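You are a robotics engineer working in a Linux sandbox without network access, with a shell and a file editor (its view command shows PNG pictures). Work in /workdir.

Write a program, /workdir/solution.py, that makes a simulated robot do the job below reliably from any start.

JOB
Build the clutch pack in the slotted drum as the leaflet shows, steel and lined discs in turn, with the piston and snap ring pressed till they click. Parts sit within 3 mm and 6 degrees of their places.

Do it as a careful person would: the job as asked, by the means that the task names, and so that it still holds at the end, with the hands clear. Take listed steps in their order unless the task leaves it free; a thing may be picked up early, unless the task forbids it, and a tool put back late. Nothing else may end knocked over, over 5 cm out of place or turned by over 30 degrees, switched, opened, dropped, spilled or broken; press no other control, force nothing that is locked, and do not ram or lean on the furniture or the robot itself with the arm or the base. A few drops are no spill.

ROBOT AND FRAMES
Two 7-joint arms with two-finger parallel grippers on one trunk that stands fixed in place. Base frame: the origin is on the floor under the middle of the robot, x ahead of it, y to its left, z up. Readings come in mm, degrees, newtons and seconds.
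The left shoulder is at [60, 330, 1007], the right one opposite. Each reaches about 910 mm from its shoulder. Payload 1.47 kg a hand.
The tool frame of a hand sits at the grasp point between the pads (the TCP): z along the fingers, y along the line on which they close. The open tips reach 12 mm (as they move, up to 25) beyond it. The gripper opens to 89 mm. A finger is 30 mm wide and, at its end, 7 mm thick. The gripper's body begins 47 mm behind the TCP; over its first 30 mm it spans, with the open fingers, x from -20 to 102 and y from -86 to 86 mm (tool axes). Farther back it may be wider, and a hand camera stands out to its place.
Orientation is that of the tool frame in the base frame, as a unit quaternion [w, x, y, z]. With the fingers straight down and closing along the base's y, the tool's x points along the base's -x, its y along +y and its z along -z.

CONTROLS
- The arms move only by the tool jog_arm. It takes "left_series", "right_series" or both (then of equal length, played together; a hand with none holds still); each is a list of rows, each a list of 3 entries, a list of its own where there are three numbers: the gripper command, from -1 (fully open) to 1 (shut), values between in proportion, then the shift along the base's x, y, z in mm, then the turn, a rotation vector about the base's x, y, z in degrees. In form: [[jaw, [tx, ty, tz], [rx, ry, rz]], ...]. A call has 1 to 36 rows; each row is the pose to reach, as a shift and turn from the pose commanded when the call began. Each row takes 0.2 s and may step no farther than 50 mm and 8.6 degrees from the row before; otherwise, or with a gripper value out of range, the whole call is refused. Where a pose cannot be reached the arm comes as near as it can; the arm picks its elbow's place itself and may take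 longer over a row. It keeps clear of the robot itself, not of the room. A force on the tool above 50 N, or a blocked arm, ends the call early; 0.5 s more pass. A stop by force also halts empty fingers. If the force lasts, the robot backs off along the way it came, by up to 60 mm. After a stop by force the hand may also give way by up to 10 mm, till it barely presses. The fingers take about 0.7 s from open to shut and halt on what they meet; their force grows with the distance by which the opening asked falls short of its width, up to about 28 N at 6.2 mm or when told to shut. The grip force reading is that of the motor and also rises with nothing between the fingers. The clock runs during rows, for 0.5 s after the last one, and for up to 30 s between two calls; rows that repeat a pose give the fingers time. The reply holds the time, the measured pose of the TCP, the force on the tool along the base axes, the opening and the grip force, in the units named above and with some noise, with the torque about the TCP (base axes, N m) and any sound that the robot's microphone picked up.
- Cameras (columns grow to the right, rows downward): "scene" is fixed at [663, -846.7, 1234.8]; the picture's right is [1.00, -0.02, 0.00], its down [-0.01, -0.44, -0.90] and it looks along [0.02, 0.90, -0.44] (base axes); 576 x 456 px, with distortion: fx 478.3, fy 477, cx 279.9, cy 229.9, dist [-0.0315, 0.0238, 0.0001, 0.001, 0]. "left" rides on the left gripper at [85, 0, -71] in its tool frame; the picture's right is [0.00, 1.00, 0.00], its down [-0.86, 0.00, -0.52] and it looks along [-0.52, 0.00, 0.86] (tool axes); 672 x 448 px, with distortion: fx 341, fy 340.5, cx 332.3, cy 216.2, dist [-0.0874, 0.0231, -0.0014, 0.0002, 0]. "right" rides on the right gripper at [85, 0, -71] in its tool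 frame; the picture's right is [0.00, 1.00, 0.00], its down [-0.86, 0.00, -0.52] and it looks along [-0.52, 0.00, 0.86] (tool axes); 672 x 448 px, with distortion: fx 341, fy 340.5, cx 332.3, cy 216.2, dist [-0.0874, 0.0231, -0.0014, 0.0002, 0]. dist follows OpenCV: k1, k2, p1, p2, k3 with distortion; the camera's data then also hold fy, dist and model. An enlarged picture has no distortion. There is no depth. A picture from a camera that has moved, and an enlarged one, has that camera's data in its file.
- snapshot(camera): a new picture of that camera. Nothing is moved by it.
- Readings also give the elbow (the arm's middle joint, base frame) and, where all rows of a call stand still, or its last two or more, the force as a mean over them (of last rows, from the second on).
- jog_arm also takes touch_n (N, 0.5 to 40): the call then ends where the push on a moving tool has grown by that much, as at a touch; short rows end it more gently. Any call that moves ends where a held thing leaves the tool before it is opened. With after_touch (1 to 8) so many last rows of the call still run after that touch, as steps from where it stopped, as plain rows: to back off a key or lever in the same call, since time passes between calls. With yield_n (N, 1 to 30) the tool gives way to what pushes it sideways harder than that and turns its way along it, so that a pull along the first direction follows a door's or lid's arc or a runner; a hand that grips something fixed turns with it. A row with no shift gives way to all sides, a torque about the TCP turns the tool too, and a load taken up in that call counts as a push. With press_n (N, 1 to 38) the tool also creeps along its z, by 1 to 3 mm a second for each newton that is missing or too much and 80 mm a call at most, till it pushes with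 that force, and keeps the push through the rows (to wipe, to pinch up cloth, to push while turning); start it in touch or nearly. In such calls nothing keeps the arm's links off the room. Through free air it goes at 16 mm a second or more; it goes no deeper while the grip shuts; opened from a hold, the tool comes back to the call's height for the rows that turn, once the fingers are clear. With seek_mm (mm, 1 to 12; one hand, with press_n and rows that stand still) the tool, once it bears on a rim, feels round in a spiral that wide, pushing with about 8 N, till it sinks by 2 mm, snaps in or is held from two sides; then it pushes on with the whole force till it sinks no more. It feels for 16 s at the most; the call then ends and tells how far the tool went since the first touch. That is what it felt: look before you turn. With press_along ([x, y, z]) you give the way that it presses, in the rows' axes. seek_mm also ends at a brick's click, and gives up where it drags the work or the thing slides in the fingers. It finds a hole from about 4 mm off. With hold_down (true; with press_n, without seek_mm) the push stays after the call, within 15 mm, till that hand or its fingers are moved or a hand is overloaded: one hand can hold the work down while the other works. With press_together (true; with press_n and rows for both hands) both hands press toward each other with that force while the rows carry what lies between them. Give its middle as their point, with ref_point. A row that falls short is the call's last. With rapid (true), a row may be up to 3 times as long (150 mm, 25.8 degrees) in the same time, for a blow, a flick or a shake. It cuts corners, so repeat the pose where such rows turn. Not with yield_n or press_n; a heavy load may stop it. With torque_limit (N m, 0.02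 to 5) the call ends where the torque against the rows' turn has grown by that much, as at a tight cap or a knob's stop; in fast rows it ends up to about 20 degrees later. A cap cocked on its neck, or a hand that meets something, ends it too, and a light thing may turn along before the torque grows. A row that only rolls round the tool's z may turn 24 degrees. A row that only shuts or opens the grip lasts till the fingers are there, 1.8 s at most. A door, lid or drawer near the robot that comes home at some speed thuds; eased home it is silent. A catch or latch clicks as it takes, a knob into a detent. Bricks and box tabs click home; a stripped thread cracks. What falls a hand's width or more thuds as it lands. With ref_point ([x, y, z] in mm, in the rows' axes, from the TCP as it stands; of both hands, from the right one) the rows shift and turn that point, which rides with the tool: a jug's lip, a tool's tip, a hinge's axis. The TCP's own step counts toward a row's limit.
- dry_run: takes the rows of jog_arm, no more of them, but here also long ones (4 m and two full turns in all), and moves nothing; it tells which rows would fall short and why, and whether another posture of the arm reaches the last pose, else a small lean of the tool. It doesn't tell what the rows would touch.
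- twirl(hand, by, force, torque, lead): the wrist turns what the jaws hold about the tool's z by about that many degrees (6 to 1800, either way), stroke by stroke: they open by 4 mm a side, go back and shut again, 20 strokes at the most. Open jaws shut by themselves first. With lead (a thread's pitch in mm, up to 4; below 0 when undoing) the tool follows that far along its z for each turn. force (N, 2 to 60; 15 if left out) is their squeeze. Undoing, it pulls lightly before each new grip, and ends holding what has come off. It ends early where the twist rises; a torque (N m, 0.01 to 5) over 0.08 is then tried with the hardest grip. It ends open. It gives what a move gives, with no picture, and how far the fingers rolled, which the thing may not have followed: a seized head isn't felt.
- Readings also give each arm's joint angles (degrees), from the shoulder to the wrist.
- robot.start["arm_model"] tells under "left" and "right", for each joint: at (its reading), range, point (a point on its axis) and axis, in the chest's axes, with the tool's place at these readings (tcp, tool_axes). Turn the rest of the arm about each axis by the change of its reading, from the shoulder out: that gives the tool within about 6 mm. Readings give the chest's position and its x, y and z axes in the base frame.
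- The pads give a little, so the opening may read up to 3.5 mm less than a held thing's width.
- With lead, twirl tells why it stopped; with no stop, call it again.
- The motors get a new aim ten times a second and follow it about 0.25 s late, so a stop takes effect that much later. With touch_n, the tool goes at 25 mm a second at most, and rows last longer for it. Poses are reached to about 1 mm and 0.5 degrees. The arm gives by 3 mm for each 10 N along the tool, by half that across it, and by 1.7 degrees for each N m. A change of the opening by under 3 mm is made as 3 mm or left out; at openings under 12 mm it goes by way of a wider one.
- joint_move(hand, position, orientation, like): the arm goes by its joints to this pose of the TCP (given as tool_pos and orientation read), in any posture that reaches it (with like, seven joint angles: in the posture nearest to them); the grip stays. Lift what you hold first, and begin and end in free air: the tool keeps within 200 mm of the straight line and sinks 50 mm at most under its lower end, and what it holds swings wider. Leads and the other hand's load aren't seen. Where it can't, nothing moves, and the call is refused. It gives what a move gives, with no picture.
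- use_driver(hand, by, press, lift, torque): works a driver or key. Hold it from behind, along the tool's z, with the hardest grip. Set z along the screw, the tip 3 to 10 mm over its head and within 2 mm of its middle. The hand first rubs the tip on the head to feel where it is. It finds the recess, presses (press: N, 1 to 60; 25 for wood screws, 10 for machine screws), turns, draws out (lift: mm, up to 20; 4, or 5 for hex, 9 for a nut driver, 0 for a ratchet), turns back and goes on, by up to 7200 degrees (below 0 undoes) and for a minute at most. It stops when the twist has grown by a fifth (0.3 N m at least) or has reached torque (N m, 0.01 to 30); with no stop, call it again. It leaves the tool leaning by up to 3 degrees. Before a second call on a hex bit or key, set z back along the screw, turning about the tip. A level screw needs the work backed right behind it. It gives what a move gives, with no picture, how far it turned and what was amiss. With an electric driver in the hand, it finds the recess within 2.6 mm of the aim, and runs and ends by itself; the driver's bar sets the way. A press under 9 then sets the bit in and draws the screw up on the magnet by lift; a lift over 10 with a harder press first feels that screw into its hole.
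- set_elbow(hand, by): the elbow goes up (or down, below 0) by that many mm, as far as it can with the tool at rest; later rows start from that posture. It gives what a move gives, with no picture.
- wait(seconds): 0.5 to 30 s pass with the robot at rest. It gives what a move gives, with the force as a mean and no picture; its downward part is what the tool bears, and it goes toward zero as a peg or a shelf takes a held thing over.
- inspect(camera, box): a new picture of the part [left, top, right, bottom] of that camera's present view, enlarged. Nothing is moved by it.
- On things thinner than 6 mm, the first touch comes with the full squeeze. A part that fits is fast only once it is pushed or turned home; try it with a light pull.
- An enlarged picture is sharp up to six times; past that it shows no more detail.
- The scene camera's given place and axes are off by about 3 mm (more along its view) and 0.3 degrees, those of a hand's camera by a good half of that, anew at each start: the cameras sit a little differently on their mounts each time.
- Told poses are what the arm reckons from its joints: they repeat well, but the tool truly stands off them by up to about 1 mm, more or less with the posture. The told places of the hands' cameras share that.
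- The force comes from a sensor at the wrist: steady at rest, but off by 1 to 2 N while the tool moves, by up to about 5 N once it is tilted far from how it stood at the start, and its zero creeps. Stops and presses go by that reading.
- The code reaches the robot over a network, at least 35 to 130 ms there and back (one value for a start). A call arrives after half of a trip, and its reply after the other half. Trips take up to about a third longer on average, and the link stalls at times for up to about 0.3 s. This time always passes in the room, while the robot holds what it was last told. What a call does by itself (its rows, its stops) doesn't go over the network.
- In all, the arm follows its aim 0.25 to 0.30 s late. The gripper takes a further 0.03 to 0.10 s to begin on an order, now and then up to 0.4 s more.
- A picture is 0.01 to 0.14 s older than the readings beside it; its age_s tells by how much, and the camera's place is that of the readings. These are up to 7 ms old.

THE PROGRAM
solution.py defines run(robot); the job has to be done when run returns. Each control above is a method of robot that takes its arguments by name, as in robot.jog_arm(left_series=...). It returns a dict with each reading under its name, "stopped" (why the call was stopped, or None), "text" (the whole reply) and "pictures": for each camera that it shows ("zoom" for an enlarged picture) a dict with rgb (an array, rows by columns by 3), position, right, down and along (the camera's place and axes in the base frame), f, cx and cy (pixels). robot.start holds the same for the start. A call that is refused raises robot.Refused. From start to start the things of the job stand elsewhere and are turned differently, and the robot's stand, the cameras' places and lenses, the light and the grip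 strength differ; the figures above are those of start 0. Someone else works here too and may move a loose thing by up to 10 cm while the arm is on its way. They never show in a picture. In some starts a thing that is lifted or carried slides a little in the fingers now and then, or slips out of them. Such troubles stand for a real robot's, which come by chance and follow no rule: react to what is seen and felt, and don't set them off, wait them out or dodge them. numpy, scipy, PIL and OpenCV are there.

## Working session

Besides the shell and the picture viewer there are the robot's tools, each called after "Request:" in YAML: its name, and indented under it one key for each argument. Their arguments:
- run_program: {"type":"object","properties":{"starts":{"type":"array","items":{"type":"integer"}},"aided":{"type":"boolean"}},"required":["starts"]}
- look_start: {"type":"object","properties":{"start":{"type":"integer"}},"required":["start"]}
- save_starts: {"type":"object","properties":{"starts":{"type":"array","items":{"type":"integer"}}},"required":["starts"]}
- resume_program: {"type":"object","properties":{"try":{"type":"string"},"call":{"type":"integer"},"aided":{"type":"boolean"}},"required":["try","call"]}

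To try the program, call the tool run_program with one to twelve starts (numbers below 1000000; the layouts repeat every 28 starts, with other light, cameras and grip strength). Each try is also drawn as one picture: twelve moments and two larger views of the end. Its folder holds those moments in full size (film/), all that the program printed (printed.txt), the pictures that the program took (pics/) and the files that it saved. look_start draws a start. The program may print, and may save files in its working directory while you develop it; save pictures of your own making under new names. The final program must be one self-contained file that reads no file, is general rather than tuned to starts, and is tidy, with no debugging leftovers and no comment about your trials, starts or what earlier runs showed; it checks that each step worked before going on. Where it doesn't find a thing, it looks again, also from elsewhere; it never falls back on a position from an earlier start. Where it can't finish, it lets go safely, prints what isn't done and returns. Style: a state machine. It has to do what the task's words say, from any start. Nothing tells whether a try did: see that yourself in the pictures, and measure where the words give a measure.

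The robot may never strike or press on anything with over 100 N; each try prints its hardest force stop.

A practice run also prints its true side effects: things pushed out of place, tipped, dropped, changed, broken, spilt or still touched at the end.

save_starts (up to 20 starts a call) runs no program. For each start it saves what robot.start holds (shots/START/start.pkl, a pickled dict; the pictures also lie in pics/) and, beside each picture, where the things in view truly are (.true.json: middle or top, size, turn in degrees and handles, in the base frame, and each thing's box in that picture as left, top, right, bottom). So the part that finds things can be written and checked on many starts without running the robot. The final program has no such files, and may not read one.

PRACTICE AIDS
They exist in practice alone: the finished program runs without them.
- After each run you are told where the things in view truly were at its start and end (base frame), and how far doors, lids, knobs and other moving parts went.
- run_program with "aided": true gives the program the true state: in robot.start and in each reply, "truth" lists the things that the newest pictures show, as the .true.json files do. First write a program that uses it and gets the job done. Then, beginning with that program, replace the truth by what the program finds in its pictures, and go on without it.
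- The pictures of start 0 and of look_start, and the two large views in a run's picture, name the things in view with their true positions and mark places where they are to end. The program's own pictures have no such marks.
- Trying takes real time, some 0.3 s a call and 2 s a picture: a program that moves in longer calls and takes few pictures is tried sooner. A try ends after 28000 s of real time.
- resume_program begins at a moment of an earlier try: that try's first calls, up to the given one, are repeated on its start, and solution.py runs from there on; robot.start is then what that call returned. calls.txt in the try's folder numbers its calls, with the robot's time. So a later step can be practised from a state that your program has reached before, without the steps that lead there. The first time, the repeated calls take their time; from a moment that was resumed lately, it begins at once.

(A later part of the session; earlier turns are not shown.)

```bash
cd /workdir && wc -l src/*.py && cat src/10_geometry.py src/20_parts.py
```

```text
  115 src/10_geometry.py
  226 src/20_parts.py
  217 src/30_vision.py
   92 src/35_finding.py
  102 src/40_station.py
  201 src/50_planning.py
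  132 src/60_hand.py
  391 src/70_job.py
 1476 total
"""Builds the clutch pack in the slotted drum, in the leaflet's order.

Lengths are in mm, angles in degrees, forces in N. Parts are found by fitting their outlines
to the hand cameras' pictures. Discs and the snap ring are carried on fingers spread inside
their bore, the other parts are pinched. The hands lean outwards to reach the drum.
"""
from collections import Counter
from dataclasses import dataclass, field, replace
from functools import cache
from itertools import combinations, product

import cv2
import numpy as np
from scipy.spatial.transform import Rotation

# ---------------------------------------------------------------------------------------------
# Geometry
# ---------------------------------------------------------------------------------------------
UP = np.array([0.0, 0.0, 1.0])


def sin(angle):
    return np.sin(np.radians(angle))


def cos(angle):
    return np.cos(np.radians(angle))


def wrap(angle, period=360.0):
    return (angle + period / 2) % period - period / 2


def unit(v):
    return v / np.maximum(np.linalg.norm(v, axis=-1, keepdims=True), 1e-9)


def heading(v):
    return np.degrees(np.arctan2(v[..., 1], v[..., 0]))


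def turn(vector):
    return Rotation.from_rotvec(vector, degrees=True).as_matrix()


def turn_between(first, second):
    return Rotation.from_matrix(second @ first.T).as_rotvec(degrees=True)


def spin(angle):
    c, s = cos(angle), sin(angle)
    return np.array([[c, s, 0 * c], [-s, c, 0 * c], [0 * c, 0 * c, 0 * c + 1]]).T


def tool_axes(direction, lean):
    """Fingers down, their tips leaning towards direction, with the camera on that side."""
    c, s = cos(lean), sin(lean)
    return spin(direction) @ np.array([[c, 0.0, s], [0.0, -1.0, 0.0], [s, 0.0, -c]])


class Pose:
    """A place c with axes R."""

    def __init__(self, c, R=None):
        self.c = np.array(c, float)
        self.R = np.eye(3) if R is None else R

    def __matmul__(self, other):
        return Pose(self.world(other.c), self.R @ other.R)

    def world(self, points):
        return self.c + np.asarray(points) @ self.R.T

    def local(self, points):
        return (np.asarray(points) - self.c) @ self.R

    def inverse(self):
        return Pose(-self.c @ self.R, self.R.T)

    def shifted(self, by):
        return Pose(self.c + by, self.R)

    def raised(self, height):
        return self.shifted(UP * height)

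    def spun(self, angle):
        return Pose(self.c, self.R @ spin(angle))

    def level(self):
        return Pose(self.c, spin(self.yaw))

    @property
    def tilt(self):
        return float(np.degrees(np.arccos(np.clip(self.R[2, 2], -1, 1))))

    @property
    def yaw(self):
        R = self.R
        return float(np.degrees(np.arctan2(R[1, 0] - R[0, 1], R[0, 0] + R[1, 1])))


def apart(a, b):
    """Level distance of two points."""
    return float(np.linalg.norm((np.asarray(a) - b)[:2]))


def angle_between(a, b):
    return float(np.degrees(np.arccos(np.clip(unit(a) @ unit(b), -1, 1))))


def ring(radius, count, z=0.0):
    angles = np.arange(count) * 360 / count
    return np.column_stack([radius * cos(angles), radius * sin(angles), np.full(count, z)])


# ---------------------------------------------------------------------------------------------
# The parts. Each has its origin in the middle of its top face and x along a lug, tooth or gap.
# An outline has a row for each edge point: place (3), tangent (3), height of the wall under the
# edge, and whether the point tells the part's yaw. The material lies left of the tangent.
# ---------------------------------------------------------------------------------------------
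def arc(radius, z=0.0, wall=0.0, start=0.0, end=360.0, bore=False, telling=False):
    count = max(2, int(abs(end - start) / 360 * np.clip(3.5 * radius, 36, 120)))
    a = start + (np.arange(count) + 0.5) * (end - start) / count
    way, one = (-1.0 if bore else 1.0), np.ones(count)
    return np.column_stack([radius * cos(a), radius * sin(a), z * one, -way * sin(a),
                            way * cos(a), 0 * one, wall * one, telling * one])


def chain(corners, wall=0.0, step=1.6):
    rows = []
    for a, b in zip(np.array(corners, float), np.array(corners[1:], float)):
        count = max(1, int(np.linalg.norm(b - a) / step))
        for share in (np.arange(count) + 0.75) / (count + 0.5):
            rows.append([*(a + share * (b - a)), *unit(b - a), wall, 1.0])
    return np.array(rows)


def around(count, *pieces):
    rows, copies = np.vstack(pieces), []
    for k in range(count):
        R = spin(360 * k / count)
        copies.append(np.column_stack([rows[:, :3] @ R.T, rows[:, 3:6] @ R.T, rows[:, 6:]]))
    return np.vstack(copies)


def lugged_outline(thickness):
    lug = [(43.7, -7.6, 0), (48.9, -7.6, 0), (48.9, 7.6, 0), (43.7, 7.6, 0)]
    return np.vstack([arc(31.5, 0, thickness, bore=True),
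                      around(6, arc(44.3, 0, thickness, 11, 49), chain(lug, thickness))])


def lined_outline():
    tooth = [(30.0, 3.7, -0.4), (26.7, 2.35, -0.4), (26.7, -2.35, -0.4), (30.0, -3.7, -0.4)]
    groove = [chain([(33.5, y, 0), (42.5, y, 0)], step=3) for y in (-0.75, 0.75)]
    return np.vstack([arc(43.4, 0, 2.4), arc(32.2, bore=True),
                      around(12, chain(tooth, step=2), *groove)])


def snap_outline():
    ends = [chain([(r * cos(a), r * sin(a), 0) for r in radii], step=0.8)
            for a, radii in ((12, (37.9, 44.4)), (-12, (44.4, 37.9)))]
    return np.vstack([arc(44.4, 0, 1.5, 14, 346), arc(38, 0, 1.5, 14, 346, bore=True), *ends])


def race_outline():
    roller = [chain([(12.0, y, 0), (15.2, y, 0)]) for y in (-0.8, 0.8)]
    return np.vstack([arc(17.0, 0, 3.5), arc(15.5), arc(10.8), arc(9.3, 0, 3.5, bore=True),
                      around(12, *roller)])


def hub_outline():
    flanks = [(25.4, -4.3, -15.5), (29.3, -2.9, -15.5), (29.3, -0.7, -13), (29.3, 0.7, -13),
              (29.3, 2.9, -15.5), (25.4, 4.3, -15.5)]
    ridge = [chain([(26.2, y, -13), (29, y, -13)], step=1.2) for y in (-0.75, 0.75)]
    return np.vstack([arc(9.2, bore=True), arc(11.2), arc(18.0), arc(19.0, -1.0),
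                      around(12, chain(flanks, step=1.2), *ridge, arc(25.5, -13, 0, 10, 20))])


def drum_outline():
    rims = [arc(r, z, 0, 13, 47) for r, z in ((50.1, 0), (46.8, 0), (45, -2.2))]
    ends = [chain([(45.5, y, z), (49, y, z)], step=1)
            for y, z in ((-10.5, 0), (10.5, 0), (-8.4, -2.2), (8.4, -2.2))]
    sides = [chain([(x, y, -4), (x, y, -32)], step=4) for x in (44.2, 49.3) for y in (-8.4, 8.4)]
    floors = [arc(r, -34, 0, -8, 8, telling=True) for r in (45.1, 50.1)]
    return np.vstack([arc(3.9, -2), arc(7.2, -2), arc(9, -4),
                      around(6, *rims, *ends, *sides, *floors)])


# Least and greatest lightness, redness and yellowness
GREY = (-0.9, -0.13, -0.2), (9, 0.13, 0.2)
BLACK = (-9, -0.16, -9), (-0.9, 0.16, 0.1)
RED = (-9, 0.18, 0.03), (-0.4, 9, 9)
BRASS = (-1.3, -0.05, 0.22), (9, 0.42, 9)
AMBER = (-1.2, -0.02, 0.11), (9, 0.42, 9)
IRON = (-9, -0.15, -0.2), (9, 0.15, 0.22)


@dataclass(eq=False)
class Kind:
    name: str
    outline: np.ndarray
    solids: list            # rings of material: inner radius, outer radius, bottom, top
    circles: tuple          # radii to look for from afar
    face: tuple             # radii between which the top face has its colour
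    colour: tuple
    period: float = 0.0     # symmetry about its axis; 0 when round
    phase: float = 0.0      # yaw that it takes in the drum
    rest: float = 14.0      # usual height of its top face over the bench
    bore: float = 0.0       # radius in which the fingers spread
    boss: tuple = ()        # or what they pinch: radius, bottom, top
    radius: float = field(init=False)
    height: float = field(init=False)

    def __post_init__(self):
        self.radius = max(solid[1] for solid in self.solids)
        self.height = -min(solid[2] for solid in self.solids)


PISTON = Kind("piston", np.vstack([arc(44.3, 0, 16.5), arc(37.9, bore=True), arc(15.9, -3),
                                   arc(12.0, -3, bore=True)]),
              [(37.9, 44.3, -18, 0), (12, 44.3, -18, -12), (11, 16.9, -18, -3)],
              (44.3, 37.9, 14.0), (39, 43), GREY, rest=30, boss=(16.9, -12, -3))
SPRING = Kind("spring pack", np.vstack([arc(29.6, 0, 8.4), arc(17.6, 0, 8.4, bore=True)]),
              [(17.6, 29.6, -9, 0)], (29.6, 17.6), (20, 27), BLACK, period=360, phase=90, rest=21,
              boss=(29.6, -9, 0))
RACE = Kind("thrust race", race_outline(), [(9.3, 17, -4, 0)], (16.3, 10.2), (12, 15), AMBER,
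            period=30, phase=15, rest=16, boss=(17, -4, 0))
STEEL = Kind("steel disc", lugged_outline(2.4), [(31.5, 47, -2.4, 0)], (44.3, 31.5), (34, 42),
             GREY, period=60, bore=31.5)
LINED = Kind("lined disc", lined_outline(), [(26.5, 43.4, -2.4, 0)], (43.4, 32.2), (34, 42),
             RED, period=30, bore=26.7)
BACKING = Kind("backing disc", lugged_outline(4), [(31.5, 47, -4, 0)], (44.3, 31.5), (34, 42),
               BLACK, period=60, rest=16, bore=31.5)
HUB = Kind("hub", hub_outline(), [(9.3, 19, -13, 0), (9.3, 29.5, -33, -13)], (10.2, 18.5),
           (9.9, 10.7), BRASS, period=30, phase=15, rest=42, boss=(19, -13, 0))
SNAP = Kind("snap ring", snap_outline(), [(37.9, 44.4, -2, 0)], (44.4, 37.9), (40, 42.5), BRASS,
            period=360, bore=37.9)
DRUM = Kind("drum", drum_outline(), [(45, 50, -72, 0), (0, 9, -72, -2), (0, 50, -72, -49)],
            (50, 46.5, 7.2, 3.9), (48, 49.5), IRON, period=60, rest=77)
LOOSE_KINDS = (PISTON, SPRING, RACE, STEEL, LINED, BACKING, HUB, SNAP)
LEAFLET_ORDER = (PISTON, SPRING, RACE) + (STEEL, LINED) * 4 + (BACKING, HUB, SNAP)


@dataclass(eq=False)
class Thing:
    kind: Kind
    pose: Pose
    score: float = 0.0

    def core(self):
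        """Points along the middle of its material."""
        return self.pose.world(np.vstack([ring((r0 + r1) / 2, 36, (z0 + z1) / 2)
                                          for r0, r1, z0, z1 in self.kind.solids]))

    def lowest(self):
        return self.pose.world(ring(self.kind.radius, 24, -self.kind.height))[:, 2].min()

    def distance(self, points):
        """Signed distance of points from its material."""
        p = self.pose.local(points)
        r, z = np.hypot(p[..., 0], p[..., 1]), p[..., 2]
        nearest = np.inf
        for r0, r1, z0, z1 in self.kind.solids:
            across = np.maximum(r0 - r, r - r1) if r0 else r - r1
            along = np.maximum(z0 - z, z - z1)
            outside = np.hypot(np.maximum(across, 0), np.maximum(along, 0))
            nearest = np.minimum(nearest, outside + np.minimum(np.maximum(across, along), 0))
        return nearest

    def hides(self, points, eye, margin=0.0):
        """Which points it hides from an eye."""
        p, e = self.pose.local(points), self.pose.local(eye)
        slope = (e - p)[:, :2] / np.maximum(e[2] - p[:, 2:], 1e-3)
        hidden = np.zeros(len(p), bool)
        for r0, r1, z0, z1 in self.kind.solids:
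            low, high = np.maximum(z0 - p[:, 2], 1.0), z1 - p[:, 2]
            radii = [np.linalg.norm(p[:, :2] + slope * (low + k * (high - low))[:, None], axis=1)
                     for k in (0, 0.25, 0.5, 0.75, 1)]
            hidden |= ((high > 1.0) & (np.max(radii, 0) > r0 - margin)
                       & (np.min(radii, 0) < r1 + margin))
        return hidden


# ---------------------------------------------------------------------------------------------
# The hand, in tool axes
# ---------------------------------------------------------------------------------------------
FULL_OPEN = 89.0
PAD_HALF, PAD_THICK = 15.0, 7.3
CAMERA_PLACE = np.array([85.0, 0.0, -71.0])
CLEAR_SIGHT = np.array([-0.35, 0.0, 0.937])     # a line of sight that passes the fingers
SHOULDERS = {"left": np.array([60.0, 330.0, 1007.0]), "right": np.array([60.0, -330.0, 1007.0])}
WRIST_TO_TCP, WRIST_OFFSET, FULL_STRETCH = 247.0, 76.0, 645.0


def tip_reach(opening):
    """How far the finger tips lie beyond the TCP; the fingers swing on 55 mm links."""
    return np.sqrt(55.0 ** 2 - (opening / 2 - 9.0) ** 2) - 30.04


def finger_blocks(opening):
    """Corners of the convex pieces of both fingers: pad, backing, knuckle and outer link."""
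    def block(half, profile):
        return np.array([(x, opening / 2 + y, tip_reach(opening) - back)
                         for x in (-half, half) for y, back in profile])

    blocks = [block(PAD_HALF, [(0, 0), (PAD_THICK, 0), (PAD_THICK, 38), (0, 38)]),
              block(7.5, [(7, 9), (13.5, 9), (13.5, 38), (7, 38)]),
              block(15, [(3, 37), (14, 37), (17, 43), (14, 72), (0, 72)]),
              block(7.5, [(14, 38), (48, 62), (50, 72), (14, 52)])]
    return blocks + [b * [1, -1, 1] for b in blocks]


@cache
def hand_points(opening, flex=0):
    """Points along the edges of the fingers and of the gripper's body.

    Fingers that spread against something fold in: their roots stand wider by flex than their tips.
    """
    body = np.array([(x, y, -47.0) for x in (-20, 102) for y in (-45, 45)])
    edges = [(a, b) for a, b in combinations(body, 2)]
    for block in finger_blocks(opening):
        near, far = np.split(block, 2)
        edges += [*zip(near, far), *zip(near, np.roll(near, 1, 0)), *zip(far, np.roll(far, 1, 0))]
    steps = [2.5 if max(a[2], b[2]) > -5 else 6.0 for a, b in edges]
    points = np.vstack([np.linspace(a, b, 2 + int(np.linalg.norm(b - a) / step))
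                        for (a, b), step in zip(edges, steps)])
    share = np.minimum((tip_reach(opening) - points[:, 2]) / 38, 1)
    points[:, 1] += np.sign(points[:, 1]) * share * flex / 2
    return points


def finger_outline(opening):
    """The edges of both fingers that stand out against the room in the hand's camera."""
    tip, y = tip_reach(opening), opening / 2 + 0.4
    one = np.vstack([chain([(11, y, tip - 0.7), (-11, y, tip - 0.7)], step=1),
                     chain([(-14.4, y, tip - 5), (-14.4, y, tip - 28)], step=1),
                     chain([(14.45, y + 6.5, tip - 0.55), (14.45, y + 3, tip - 0.55)], step=0.3),
                     chain([(15, y + 7.4, tip - 4), (15, y + 7.4, tip - 16)], step=1)])
    return np.vstack([one, one * [1, -1, 1, 1, -1, 1, 1, 1]])
```

```bash
cd /workdir && cat src/30_vision.py src/35_finding.py src/40_station.py
```

```text
# ---------------------------------------------------------------------------------------------
# Vision
# ---------------------------------------------------------------------------------------------
class View:
    """An enlarged (undistorted) picture with its camera, and the fingers that stand in it."""

    def __init__(self, picture, tool=None, opening=FULL_OPEN, offset=np.zeros(3)):
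        self.rgb = np.asarray(picture["rgb"])
        self.f, self.middle = picture["f"], np.array([picture["cx"], picture["cy"]])
        self.axes = np.array([picture[key] for key in ("right", "down", "along")], float)
        self.eye = np.array(picture["position"], float) + (0 if tool is None else tool.R @ offset)
        self.tone = cv2.GaussianBlur(np.log(self.rgb.astype(np.float32) + 14), (0, 0), 0.8)
        self.white = np.percentile(self.tone[::4, ::4, 1], 92)
        self.tool = tool
        self.free = np.zeros(self.rgb.shape[:2], np.uint8)
        self.free[3:-3, 3:-3] = 1
        for block in finger_blocks(opening) if tool is not None else ():
            grown = block + 1.2 * np.sign(block - block.mean(0))
            hull = cv2.convexHull(np.round(self.pixels(tool.world(grown))).astype(np.int32))
            cv2.fillConvexPoly(self.free, hull, 0)

    def pixels(self, points):
        p = (points - self.eye) @ self.axes.T
        return self.middle + self.f * p[..., :2] / np.maximum(p[..., 2:], 1.0)

    def scale(self, point):
        """Pixels to the millimetre at a point."""
        return self.f / max((point - self.eye) @ self.axes[2], 1.0)

    def onto_level(self, pixels, z):
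        rays = np.column_stack([(pixels - self.middle) / self.f, np.ones(len(pixels))]) @ self.axes
        return self.eye + rays * (z - self.eye[2]) / np.minimum(rays[:, 2:], -0.05)

    def sample(self, pixels, picture=None):
        pixels = pixels.astype(np.float32)
        picture = self.tone if picture is None else picture
        return cv2.remap(picture, pixels[..., 0], pixels[..., 1], cv2.INTER_LINEAR)

    def shows(self, points):
        return self.sample(self.pixels(points)[None], self.free)[0] > 0

    def edges_across(self, points, tangents, reach):
        """Edges met on lines across an outline, within reach (mm) of its points.

        Gives the edges' offsets (mm) and strengths (0 to 1), and for each point the direction in
        space whose motion changes the offset.
        """
        scale = self.scale(points.mean(0))
        pixels = self.pixels(points)
        along = unit(self.pixels(points + 0.1 * tangents) - pixels)
        across = np.column_stack([along[:, 1], -along[:, 0]])
        steps = np.arange(-np.ceil(reach * scale) - 2, np.ceil(reach * scale) + 3)
        line = pixels[:, None] + across[:, None] * steps[:, None]
        side = along[:, None] * np.clip(0.45 * scale, 0.8, 2.0)
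        tone = (self.sample(line - side) + self.sample(line) + self.sample(line + side)) / 3
        slope = np.linalg.norm(tone[:, 2:] - tone[:, :-2], axis=2)
        before, here, after = slope[:, :-2], slope[:, 1:-1], slope[:, 2:]
        peak = (here >= before) & (here > after)
        fine = 0.5 * (after - before) / np.maximum(2 * here - before - after, 1e-6)
        offsets = (steps[2:-2] + np.clip(fine, -0.5, 0.5)) / scale
        strengths = peak * here ** 2 / (here ** 2 + 0.11 ** 2)
        p = (points - self.eye) @ self.axes.T
        sway = np.column_stack([across, -(across * p[:, :2]).sum(1) / p[:, 2]])
        return offsets, strengths, (sway * self.f / p[:, 2:] / scale) @ self.axes


def visible_edges(kind, pose, view, screens=()):
    """Points and tangents of the outline that a view should show, and which of them tell yaw."""
    rows = kind.outline
    eye = pose.local(view.eye)
    outward = np.column_stack([rows[:, 4], -rows[:, 3], np.zeros(len(rows))])
    facing = (outward * unit(eye - rows[:, :3])).sum(1)
    feet = rows[rows[:, 6] * facing * view.scale(pose.c) > 2.0].copy()
    feet[:, 2] -= feet[:, 6]
    rows = np.vstack([rows, feet])
    points, tangents = pose.world(rows[:, :3]), rows[:, 3:6] @ pose.R.T
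    seen = view.shows(points) & ~Thing(kind, pose).hides(points, view.eye, -0.8)
    seen &= np.abs((tangents * unit(view.eye - points)).sum(1)) < 0.97
    for screen in screens:
        seen &= ~screen.hides(points, view.eye, 0.8)
    return points[seen], tangents[seen], rows[seen, 7] > 0


def settle(offsets, strengths, jacobian, widths, stiffness):
    """The step that lays an outline on the edges near it, narrowing what counts as near."""
    step = np.zeros(jacobian.shape[1])
    for width in widths:
        pull = strengths * np.exp(-0.5 * ((offsets - (jacobian @ step)[:, None]) / width) ** 2)
        total = pull.sum(1)
        aim = (pull * offsets).sum(1) / (total + 1e-9)
        weighted = jacobian * (total / (total + 0.25))[:, None]
        step = np.linalg.solve(weighted.T @ jacobian + np.diag(stiffness), weighted.T @ aim)
    return step


def agreement(kind, pose, views, screens=(), telling_only=False):
    """Share of the outline that lies on edges, and how many of its points are in view."""
    hits = [np.zeros(0)]
    for view in views:
        points, tangents, telling = visible_edges(kind, pose, view, screens)
        if telling_only:
            points, tangents = points[telling], tangents[telling]
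        if len(points):
            width = max(0.3, 0.8 / view.scale(pose.c))
            offsets, strengths, _ = view.edges_across(points, tangents, 2 * width)
            hits.append((strengths * np.exp(-0.5 * (offsets / width) ** 2)).max(1))
    hits = np.concatenate(hits)
    return float(hits.sum() / (len(hits) + 10)), len(hits)


def fit(kind, pose, views, widths, screens=(), free="xyztw", round_only=False):
    """Moves a pose till its outline lies on the pictures' edges.

    free names what may change: x, y, z, t(ilt) and w (yaw). With round_only the edges that tell
    the yaw are left out.
    """
    stiffness = np.array([0.05 if key in free else 1e9 for key in "xyzttw"])
    if round_only or not kind.outline[:, 7].any():
        stiffness[5] = 1e9
    for width in widths:
        reach = 2.5 * width + 0.3
        found = []
        for view in views:
            points, tangents, telling = visible_edges(kind, pose, view, screens)
            if round_only:
                points, tangents = points[~telling], tangents[~telling]
            if len(points) > 10:
                offsets, strengths, sway = view.edges_across(points, tangents, reach)
                best = np.argsort(-strengths * np.exp(-0.1 * (offsets / width) ** 2), 1)[:, :4]
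                turning = np.cross(points - pose.c, sway) @ pose.R / kind.radius
                found.append((np.take_along_axis(offsets, best, 1)[:, :3],
                              np.take_along_axis(strengths, best, 1)[:, :3],
                              np.hstack([sway, turning])))
        if not found:
            break
        offsets, strengths, jacobian = (np.vstack(column) for column in zip(*found))
        step = settle(offsets, strengths, jacobian, width * np.linspace(1, 0.7, 4),
                      stiffness + 0.3 * width ** 2)
        pose = Pose(pose.c + step[:3], pose.R @ turn(np.degrees(step[3:] / kind.radius)))
    return pose


def best_yaw(kind, pose, views, screens=()):
    """The pose turned about its own axis to where lugs, teeth or gap show."""
    if not kind.outline[:, 7].any():
        return pose
    if kind is SNAP:
        angles = np.arange(0, 360, 2.0)
        points = pose.world(ring(41.2, len(angles)))
        votes = np.zeros(len(angles))
        for view in views:
            seen = view.shows(points) & ~np.any([s.hides(points, view.eye, 1) for s in screens], 0)
            tone = view.sample(view.pixels(points)[None])[0]
            yellow = tone[:, :2].mean(1) - tone[:, 2]
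            if seen.sum() > 30:
                votes += seen * np.clip(np.median(yellow[seen]) - yellow - 0.2, -0.2, 0.3)
        gap = sum(np.roll(votes, k) for k in range(-5, 6))
        return pose.spun(angles[np.argmax(gap)])
    angles = np.arange(0, kind.period, 2.0) - kind.period / 2
    scores = [agreement(kind, pose.spun(a), views, screens, True)[0] for a in angles]
    return pose.spun(angles[np.argmax(scores)])


COARSE, FINE = (2.5, 1.6, 1.0, 0.6), (0.8, 0.5, 0.3, 0.2)


def refine(kind, pose, views, screens=(), free="xyztw"):
    """A close fit from a pose that is good to about a millimetre and a few degrees."""
    pose = fit(kind, pose, views, (1.2,) + FINE, screens, free)
    return Thing(kind, pose, agreement(kind, pose, views, screens)[0])


def locate(kind, pose, views, screens=(), tilts=(13.0,)):
    """A close fit from a rough place, whatever the tilt and yaw."""
    free = "xyzw" if kind is DRUM else "xyztw"
    ray = unit(np.mean([unit(view.eye - pose.c) for view in views], 0))
    starts = [pose.shifted(ray * depth) for depth in (0, -7, 7)]
    for tilt in tilts if "t" in free else ():
        starts += [Pose(pose.c, turn([tilt * cos(a), tilt * sin(a), 0]) @ pose.level().R)
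                   for a in range(0, 360, 60)]
    fits = [fit(kind, start, views, COARSE, screens, free, True) for start in starts]
    fits.sort(key=lambda p: -round_agreement(kind, p, views, screens))
    best = None
    for k, rough in enumerate(fits[:3]):
        if any(angle_between(rough.R[:, 2], other.R[:, 2]) < 2 for other in fits[:k]):
            continue
        thing = refine(kind, best_yaw(kind, rough, views, screens), views, screens, free)
        if best is None or thing.score > best.score:
            best = thing
    return best


def round_agreement(kind, pose, views, screens):
    share, count = agreement(kind, pose, views, screens)
    if not kind.period:
        return share
    telling, told = agreement(kind, pose, views, screens, True)
    return (share * (count + 10) - telling * (told + 10)) / (count - told + 10)


def camera_offset(view, opening):
    """Where the camera truly sits against its told place (tool axes), and how well that fits."""
    rows = finger_outline(opening)
    points, tangents = view.tool.world(rows[:, :3]), rows[:, 3:6] @ view.tool.R.T
    light = view.tone.mean(2, keepdims=True).repeat(3, 2)
    black = np.median(light[view.free == 0])
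    silhouette = np.clip(light, black + 0.35, black + 0.85)
    plain = cv2.GaussianBlur(view.rgb.astype(np.float32) / 70, (0, 0), 0.8)
    shift = np.zeros(3)
    for width in (3, 2, 1.2, 0.6, 0.4, 0.3, 0.2):
        view.tone = silhouette if width > 0.5 else plain
        edges = view.edges_across(points + shift, tangents, 2.5 * width + 0.3)
        shift += settle(*edges, width * np.linspace(1, 0.7, 4), np.full(3, 0.05))
    strengths = view.edges_across(points + shift, tangents, 0.5)[1]
    return -shift @ view.tool.R, float(strengths.max(1).mean())


GLARE = np.log(250 + 14)        # tone at which a colour is washed out


def coloured_like(kind, tones):
    """Which tones (0 for a picture's brightest parts) have the colour of the kind's top face."""
    red, green, blue = np.moveaxis(tones, -1, 0)
    colours = np.stack([green, red - green, green - blue], -1)
    return np.all((colours > kind.colour[0]) & (colours < kind.colour[1]), -1)


def colour_share(thing, views, screens=()):
    """Share of the top face, as far as it is in view, that has the right colour."""
    points = thing.pose.world(np.vstack([ring(r, 90) for r in np.linspace(*thing.kind.face, 3)]))
    right = [np.arange(10) < 5]
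    for view in views:
        seen = view.shows(points) & ~np.any([s.hides(points, view.eye, 1) for s in screens], 0)
        tones = view.sample(view.pixels(points)[None])[0][seen]
        right.append(coloured_like(thing.kind, tones[tones[:, 0] < GLARE] - view.white))
    return float(np.mean(np.concatenate(right)))


def circle_peaks(view, kind, bench):
    """Places where a view, laid flat at the kind's usual height, shows the kind's circles."""
    z = bench + kind.rest
    rows, columns = view.free.shape
    corners = view.onto_level(np.array([[0, 0], [columns, 0], [0, rows], [columns, rows]]), z)
    low = np.maximum(corners.min(0), view.eye - 400)[:2]
    high = np.minimum(corners.max(0), view.eye + 400)[:2]
    x, y = np.meshgrid(np.arange(low[0], high[0]), np.arange(low[1], high[1]))
    pixels = view.pixels(np.dstack([x, y, np.full(x.shape, z)]))
    tone = view.sample(pixels)
    seen = cv2.erode(view.sample(pixels, view.free), np.ones((5, 5), np.uint8))
    dx, dy = (cv2.Sobel(tone, cv2.CV_32F, *order) / 4 for order in ((1, 0), (0, 1)))
    weight = seen / ((dx * dx + dy * dy).sum(2) + 0.15 ** 2)
    ways = (dx * dx - dy * dy).sum(2) * weight, 2 * (dx * dy).sum(2) * weight

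    reach = int(max(kind.circles)) + 5
    u, v = np.meshgrid(*[np.arange(-reach, reach + 1.0)] * 2)
    radius, twice = np.hypot(u, v), 2 * np.arctan2(v, u)
    rings = sum(np.exp(-0.5 * ((radius - r) / (0.8 + 0.02 * r)) ** 2) / r for r in kind.circles)
    score = sum(cv2.filter2D(way, -1, rings * wave / rings.sum(), borderType=cv2.BORDER_CONSTANT)
                for way, wave in zip(ways, (np.cos(twice), np.sin(twice))))
    face = np.abs(radius - np.mean(kind.face)) < np.ptp(kind.face) / 2 + 0.5
    right = np.float32(seen * coloured_like(kind, tone - view.white))
    score *= np.sqrt(np.abs(cv2.filter2D(right, -1, face / face.sum())))
    peaks = (score == cv2.dilate(score, np.ones((15, 15), np.uint8))) & (score > 0.1)
    return [(s, np.array([a, b, z])) for s, a, b in zip(score[peaks], x[peaks], y[peaks])]


def showing(views, point):
    around_it = point + ring(25, 6)
    return [view for view in views if view.shows(around_it).any()]


def clash(a, b):
    """Whether two things claim the same room."""
    if apart(a.pose.c, b.pose.c) < 9 and abs(a.pose.c[2] - b.pose.c[2]) < 9:
        return True
    return any(np.mean(other.distance(one.core()) < -0.5) > 0.25 for one, other in ((a, b), (b, a)))


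def find_things(views, wanted, bench, known=()):
    """The things besides the known ones that the views show, as many of a kind as wanted."""
    guesses = []
    for kind, count in wanted.items():
        peaks = [peak for view in views for peak in circle_peaks(view, kind, bench)]
        places = []
        for _, place in sorted(peaks, key=lambda peak: -peak[0]):
            if all(apart(place, other) > 10 for other in places):
                places.append(place)
        guesses += [Thing(kind, Pose(place)) for place in places[:7 + 2 * count]]

    found = []

    def has_room(thing):
        return (sum(t.kind is thing.kind for t in found) < wanted[thing.kind]
                and not any(clash(thing, other) for other in [*known, *found]))

    for least_score in (0.6, 0.42):
        fits = []
        for guess in filter(has_room, guesses):
            near = showing(views, guess.pose.c)
            screens = [t for t in [*known, *found] if apart(t.pose.c, guess.pose.c) < 110]
            thing = locate(guess.kind, guess.pose, near, screens)
            if thing.score > least_score and (share := colour_share(thing, near, screens)) > 0.45:
                fits.append((thing.score + 0.2 * share + 0.1 * len(thing.kind.solids), thing))
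        for _, thing in sorted(fits, key=lambda pair: -pair[0]):
            if has_room(thing):
                found.append(thing)
    return found


# ---------------------------------------------------------------------------------------------
# The station: the drum with its kit trays. Its frame sits in the middle of the drum's rim, with
# x away from the robot.
# ---------------------------------------------------------------------------------------------
BENCH_HEIGHT = 750.0
BENCH_TOP, TRAY_TOP, RAIL_TOP = -77.0, -72.5, -65.0
SLOT_HALF, SLOT_FLOOR = 8.4, -34.0
TRAYS = [(-58, 280, 121.5, 188), (-58, -280, 121.5, 188), (-154.5, 0, 36, 76)]
RAIL_PAIRS = [(x, y, 16 if (x, y) == (10, -410) else 26, 42)     # middle, half gap, half length
              for x in (-125, 10) for y in (-410, -280, -150, 150, 280, 410)]
RAIL_PAIRS += [(-155, 38, 17, 28), (-155, -42, 9, 18)]
BLOCKS = np.array([(*tray, TRAY_TOP) for tray in TRAYS] + [(0, 0, 41, 73, RAIL_TOP)]
                  + [(x + side * gap, y, 2.5, half, RAIL_TOP)
                     for x, y, gap, half in RAIL_PAIRS for side in (-1, 1)])
KIT = Kind("trays", np.vstack([chain([(x + i * a, y + j * b, TRAY_TOP) for i, j in
                                      ((-1, -1), (1, -1), (1, 1), (-1, 1), (-1, -1))], step=8)
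                               for x, y, a, b in TRAYS]),
           [(0, 300, -200, -100)], (), (), GREY, period=180)
SEAT_TOPS = [-30.0, -33.0, -29.0] + [-27.6 + 2.4 * k for k in range(8)] + [-6.8, 4.0, -4.8]


class Station:
    def __init__(self, drum, views):
        frame = drum.spun(90)
        trays = fit(KIT, frame, views, (5, 3, 1.5, 0.8), free="xyw")
        self.frame = Pose(frame.c, trays.R) if apart(trays.c, frame.c) < 4 else frame
        self.drum = Thing(DRUM, drum)
        self.stack = []         # what is in the drum, in the drum's frame
        self.spurned = []       # poses of the tool in which a grasp has failed

    def clearance(self, points, things=()):
        """Least distance of points from the bench, the trays, the drum, the stack and things."""
        p = self.frame.local(points)
        low, high = p.min(0), p.max(0)
        nearest = low[2] - BENCH_TOP
        near = np.all(np.abs(BLOCKS[:, :2] - (low + high)[:2] / 2)
                      < BLOCKS[:, 2:4] + (high - low)[:2] / 2 + 10, 1)
        deep = p[p[:, 2] < RAIL_TOP + 10]
        if len(deep) and near.any():
            blocks = BLOCKS[near, None]
            gaps = np.dstack([np.abs(deep[:, :2] - blocks[..., :2]) - blocks[..., 2:4],
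                              deep[:, 2] - blocks[..., 4]])
            nearest = min(nearest, np.min(np.linalg.norm(np.maximum(gaps, 0), axis=2)
                                          + np.minimum(gaps.max(2), 0)))
        p = self.drum.pose.local(points)
        radius = np.hypot(p[:, 0], p[:, 1])
        near = (radius < DRUM.radius + 10) & (p[:, 2] < 10)
        if near.any():
            p, radius = p[near], radius[near]
            in_slot = np.min([SLOT_HALF - radius * sin(np.abs(wrap(heading(p), 60))),
                              p[:, 2] - SLOT_FLOOR, radius - 20], 0)
            nearest = min(nearest, np.maximum(self.drum.distance(points[near]), in_slot).min(),
                          *[thing.distance(p).min() for thing in self.stack[-6:]])
        middle = points.mean(0)
        for thing in things:
            if apart(thing.pose.c, middle) < 130:
                nearest = min(nearest, thing.distance(points).min())
        return float(nearest)

    def holds(self, pose):
        """Whether a pose lies within the drum's bore."""
        return apart(pose.c, self.frame.c) < 25

    def hover(self, kind):
        """Height of a part's top face at which it passes over the drum."""
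        return self.frame.c[2] + HOVER + max(kind.height, 10)

    def seat(self):
        """Where the next part goes."""
        step = len(self.stack)
        return self.drum.pose.raised(SEAT_TOPS[step]).spun(LEAFLET_ORDER[step].phase)

    def contents(self):
        return [Thing(thing.kind, self.drum.pose @ thing.pose) for thing in self.stack]

    def follow_drum(self, views, part):
        """The drum has some play in its nest, and each hand sees it a little elsewhere."""
        screens = [part, *self.contents()]
        pose = fit(DRUM, self.drum.pose, views, (1.2,) + FINE, screens, "xyw")
        if (agreement(DRUM, pose, views, screens)[0] > 0.35
                and apart(pose.c, self.drum.pose.c) < 2.5):
            self.drum.pose = pose
        return self.drum.pose

    def free_places(self, kind, things):
        """Where a part could be set down: on free rails, and the piston also on a level disc."""
        bases = [(self.frame.world([x, y, RAIL_TOP]), None)
                 for x, y, gap, _ in RAIL_PAIRS if 0.45 < gap / kind.radius < 0.7]
        bases += [(disc.pose.c, disc) for disc in things
                  if kind is PISTON and disc.kind is STEEL and disc.pose.tilt < 3]
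        return [Pose(base + kind.height * UP, self.drum.pose.spun(kind.phase).R)
                for base, under in bases
                if all(t is under or apart(base, t.pose.c) > kind.radius + t.kind.radius + 10
                       for t in things)]


def lies_on(upper, lower):
    rim = lower.pose.world(np.vstack([ring(r, 72, top) for r0, r1, _, top in lower.kind.solids
                                      for r in (r0 + 1, r1 - 1)]))
    return upper.hides(rim, upper.pose.c + 2000 * UP).sum() > 2
```

```bash
cd /workdir && cat src/50_planning.py
```

```text
# ---------------------------------------------------------------------------------------------
# Planning: every choice has a cost, which is infinite where it can't be done
# ---------------------------------------------------------------------------------------------
HOVER = 14.0        # of a carried part or the finger tips over the drum's rim
ASTRIDE = 24        # opening at which the fingers pass the drum's post
AWKWARD = 7.5       # cost of a grasp from which a detour is considered


@dataclass(frozen=True, eq=False)
class Grasp:
    side: str
    tool: Pose          # in the part's frame
    meeting: int        # opening at which the fingers meet the part
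    coming: int         # openings to ask for
    holding: int
    leaving: int
    cost: float

    def shape(self):
        return hand_points(self.meeting, max(self.holding - self.meeting, 0))


def stretch(side, place, axes):
    """Distance from the shoulder to the wrist."""
    x, y, z = np.einsum("...i,...ij->j...", SHOULDERS[side] - place, axes)
    return np.hypot(z + WRIST_TO_TCP, np.hypot(x, y) - WRIST_OFFSET)


def reach_costs(side, frame, turns, tool, top, spare=0.0):
    """Costs of a tool pose, given in a frame, for turns of that frame; also lifted to a height."""
    spins = frame.R @ spin(turns)
    place, axes = frame.c + spins @ tool.c, spins @ tool.R
    lifted = place + UP * (top - frame.c[2])
    longest = np.maximum(stretch(side, place, axes), stretch(side, lifted, axes))
    direction = heading(axes[..., 0])
    twist = direction - heading(place - SHOULDERS[side])
    costs = (np.maximum(longest - FULL_STRETCH + 15, 0) / 15) ** 2 + (twist / 70) ** 2
    usable = ((longest < FULL_STRETCH - spare) & (np.abs(direction) < 89 - spare)
              & (axes[:, 2, 2] < -cos(50)))
    return np.where(usable, costs, np.inf)


def room_cost(clearance):
    return 3 * np.exp(-clearance / 0.8) if clearance > 0.25 else np.inf


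def with_low_corners_at(x, z, lean, opening):
    """The tool's pose, leaning towards x, with the low corners of its finger tips at x and z."""
    axes = tool_axes(0, lean)
    return Pose(np.array([x, 0, z]) - axes @ [-PAD_HALF, 0, tip_reach(opening)], axes)


def spread_grasps(kind, side, lean):
    """Fingers spread in the bore, with the turns about it at which both find something to hold."""
    slope = max(np.tan(np.radians(lean)), 1e-6)
    deepest = 9 * cos(lean) + 7.5 * sin(lean) - 2.4     # keeps the pads' backing off the part
    for depth in np.arange(2.0, deepest):
        near, far = -depth * slope, min(2 * PAD_HALF * cos(lean), depth / slope)
        half, far_depth = (far - near) / 2, depth - 2 * PAD_HALF * sin(lean)
        turns, across = np.arange(0, 360, 10), np.sqrt(kind.bore ** 2 - half ** 2)
        wedge = half / kind.bore / slope
        if kind is LINED:                       # two teeth bear on each finger's back
            turns, across = np.arange(15, 360, 30), min(25.2, np.sqrt(30.3 ** 2 - half ** 2))
            cost = 0.8 * max(5.5 - depth, 0) ** 2 + 0.6 * max(12 - half, 0)
        elif far_depth >= 2:                    # both corners of each finger bear
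            cost = 0.5 * max(5.5 - far_depth, 0) ** 2
        elif far_depth < -1.5 and wedge < 0.9:  # the sloping tips bear, and wedge the part off
            cost = 0.9 * max(5.5 - depth, 0) ** 2 + 2 * wedge ** 2 + 0.3 * max(depth - 7, 0)
        else:
            continue
        if kind is SNAP:
            from_gap = np.abs(wrap(turns + 90, 180)) - np.degrees(np.arctan2(half, across))
            turns = turns[np.abs(from_gap) > 20]
        meeting = round(2 * (across - PAD_THICK))
        tool = with_low_corners_at(-half - near, -depth, lean, meeting)
        yield (Grasp(side, tool, meeting, meeting - 6, meeting + 8, meeting - 5, cost + 0.04 * lean),
               turns)


def pinch_grasps(kind, side, lean):
    radius, bottom, top = kind.boss
    meeting = round(2 * radius)
    leaving = meeting + (2 if kind is SPRING else 5)
    for inset in (PAD_HALF * cos(lean), 10.0, 6.5):
        for depth in np.arange(3.0, -bottom + 4):
            length = min(depth - inset * np.tan(np.radians(lean)), -bottom) + top
            if length > 2:
                cost = 16 / length - 0.05 * inset + 0.06 * lean
                tool = with_low_corners_at(-inset, -depth, lean, meeting)
                yield (Grasp(side, tool, meeting, meeting + 8, 0, leaving, cost),
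                       np.arange(0, 360, 10))


def plan_release(station, kind, grasp, held, seat, things, earlier=None, spare=0.0):
    """Cost, and pose of the tool, of the best way to let a held part go on or just over a seat."""
    greatest_drop = 0 if kind in (PISTON, HUB) else 36 if kind is SPRING else 20
    turns = np.arange(0, 360, kind.period or 10)
    costs = reach_costs(grasp.side, seat, turns, held.inverse(), station.hover(kind), spare)
    if earlier is not None:
        costs += 5 * (np.abs(wrap(turns - (seat.inverse() @ earlier @ held).yaw)) > 5)
    points = np.vstack([grasp.shape(), hand_points(grasp.leaving - 1)])
    least, best = np.inf, None
    for k in np.argsort(costs):
        tool, drop = seat.spun(turns[k]) @ held.inverse(), 0.0
        while drop <= greatest_drop and costs[k] + 0.15 * drop < least:
            room = station.clearance(tool.raised(drop).world(points), things)
            cost = costs[k] + 0.15 * drop + room_cost(room)
            if cost < least:
                least, best = cost, tool.raised(drop)
            drop += max(1.0 + drop // 8, np.floor(-room))
    return least, best


def plan_grasp(station, thing, seat, things, sides=tuple(SHOULDERS)):
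    """The best grasp with which a hand can take a part and put it on a seat, or None."""
    kind, options = thing.kind, []
    period, top = kind.period or 10, station.hover(kind)
    for side in sides:
        for lean in range(0, 42, 3):
            for grasp, turns in (spread_grasps if kind.bore else pinch_grasps)(kind, side, lean):
                taking = grasp.cost + reach_costs(side, thing.pose, turns, grasp.tool, top)
                putting = reach_costs(side, seat, np.arange(0, 360, 5), grasp.tool, top)
                putting = putting.reshape(-1, int(period) // 5).min(0)[turns % int(period) // 5]
                options += [(a + b, a, angle, grasp) for a, b, angle in zip(taking, putting, turns)
                            if a + b < np.inf]
    least, best, releases = np.inf, None, {}
    for bound, cost, angle, grasp in sorted(options, key=lambda option: option[0]):
        key = grasp, angle % period
        if bound >= least:
            break
        if cost + releases.get(key, 0) >= least:
            continue
        tool = Pose(np.zeros(3), spin(angle)) @ grasp.tool
        at = thing.pose @ tool
        coming, meeting = at.world(hand_points(grasp.coming)), at.world(grasp.shape())
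        cost += room_cost(min(station.clearance(np.vstack([coming, meeting]), things),
                              thing.distance(coming).min() + 0.8))
        cost += 4 * sum(apart(old.c, at.c) < 30 and np.linalg.norm(turn_between(old.R, at.R)) < 14
                        for old in station.spurned)
        if cost < least and key not in releases:
            releases[key] = plan_release(station, kind, grasp, tool.inverse(), seat, things,
                                         spare=5.0)[0]
        if cost + releases.get(key, 0) < least:
            least = cost + releases[key]
            best = replace(grasp, tool=tool, cost=least)
    return best


def plan_move(station, thing, things, direct_only):
    """Seat and grasp for the part that is due: the drum, or first a place where it lies better."""
    seat = station.seat()
    grasp = plan_grasp(station, thing, seat, things)
    best, least = (seat, grasp), grasp.cost if grasp else np.inf
    if least < AWKWARD or direct_only and grasp:
        return best
    for place in station.free_places(thing.kind, things):
        onward = plan_grasp(station, Thing(thing.kind, place), seat, things)
        grasp = onward and onward.cost + 2 < least and plan_grasp(station, thing, place, things)
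        if grasp and max(grasp.cost, onward.cost) + 2 < least:
            best, least = (place, grasp), max(grasp.cost, onward.cost) + 2
    return best


def plan_aside(station, thing, things):
    """Seat and grasp with which a thing gets out of the way."""
    places = station.free_places(thing.kind, [thing, *things])
    for place in sorted(places, key=lambda place: apart(place.c, thing.pose.c)):
        if grasp := plan_grasp(station, thing, place, things):
            return place, grasp
    return None, None


def plan_piston_press(station):
    """Hand and tool pose that set both finger tips on the piston's boss, astride the post."""
    seat, turns = station.seat(), np.arange(0, 360, 10)
    least, best = np.inf, {}
    for side, lean in product(SHOULDERS, range(15, 42, 3)):
        tool = with_low_corners_at(0, PISTON.boss[2], lean, ASTRIDE)
        costs = 0.05 * lean + reach_costs(side, seat, turns, tool, station.hover(PISTON))
        for angle, cost in zip(turns, costs):
            if cost < least:
                at = seat.spun(angle) @ tool
                cost += room_cost(station.clearance(at.world(hand_points(ASTRIDE))))
                if cost < least:
                    least, best = cost, {side: at}
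    return best


def plan_ring_press(station):
    """Poses of both hands, leaning apart, with a corner of their shut fingers on the snap ring.

    The ring tips up unless it is pushed at both ends of a diameter; that one misses its gap.
    """
    poses = {}
    for side, sign in (("left", 1), ("right", -1)):
        axes = station.frame.R @ turn([-20 * sign, 0, 0]) @ tool_axes(0, 35)
        corner = min(hand_points(0) @ axes.T, key=lambda point: point[2])
        poses[side] = Pose(station.seat().world(41.5 * sign * spin(152)[:, 0]) - corner, axes)
    return poses
```

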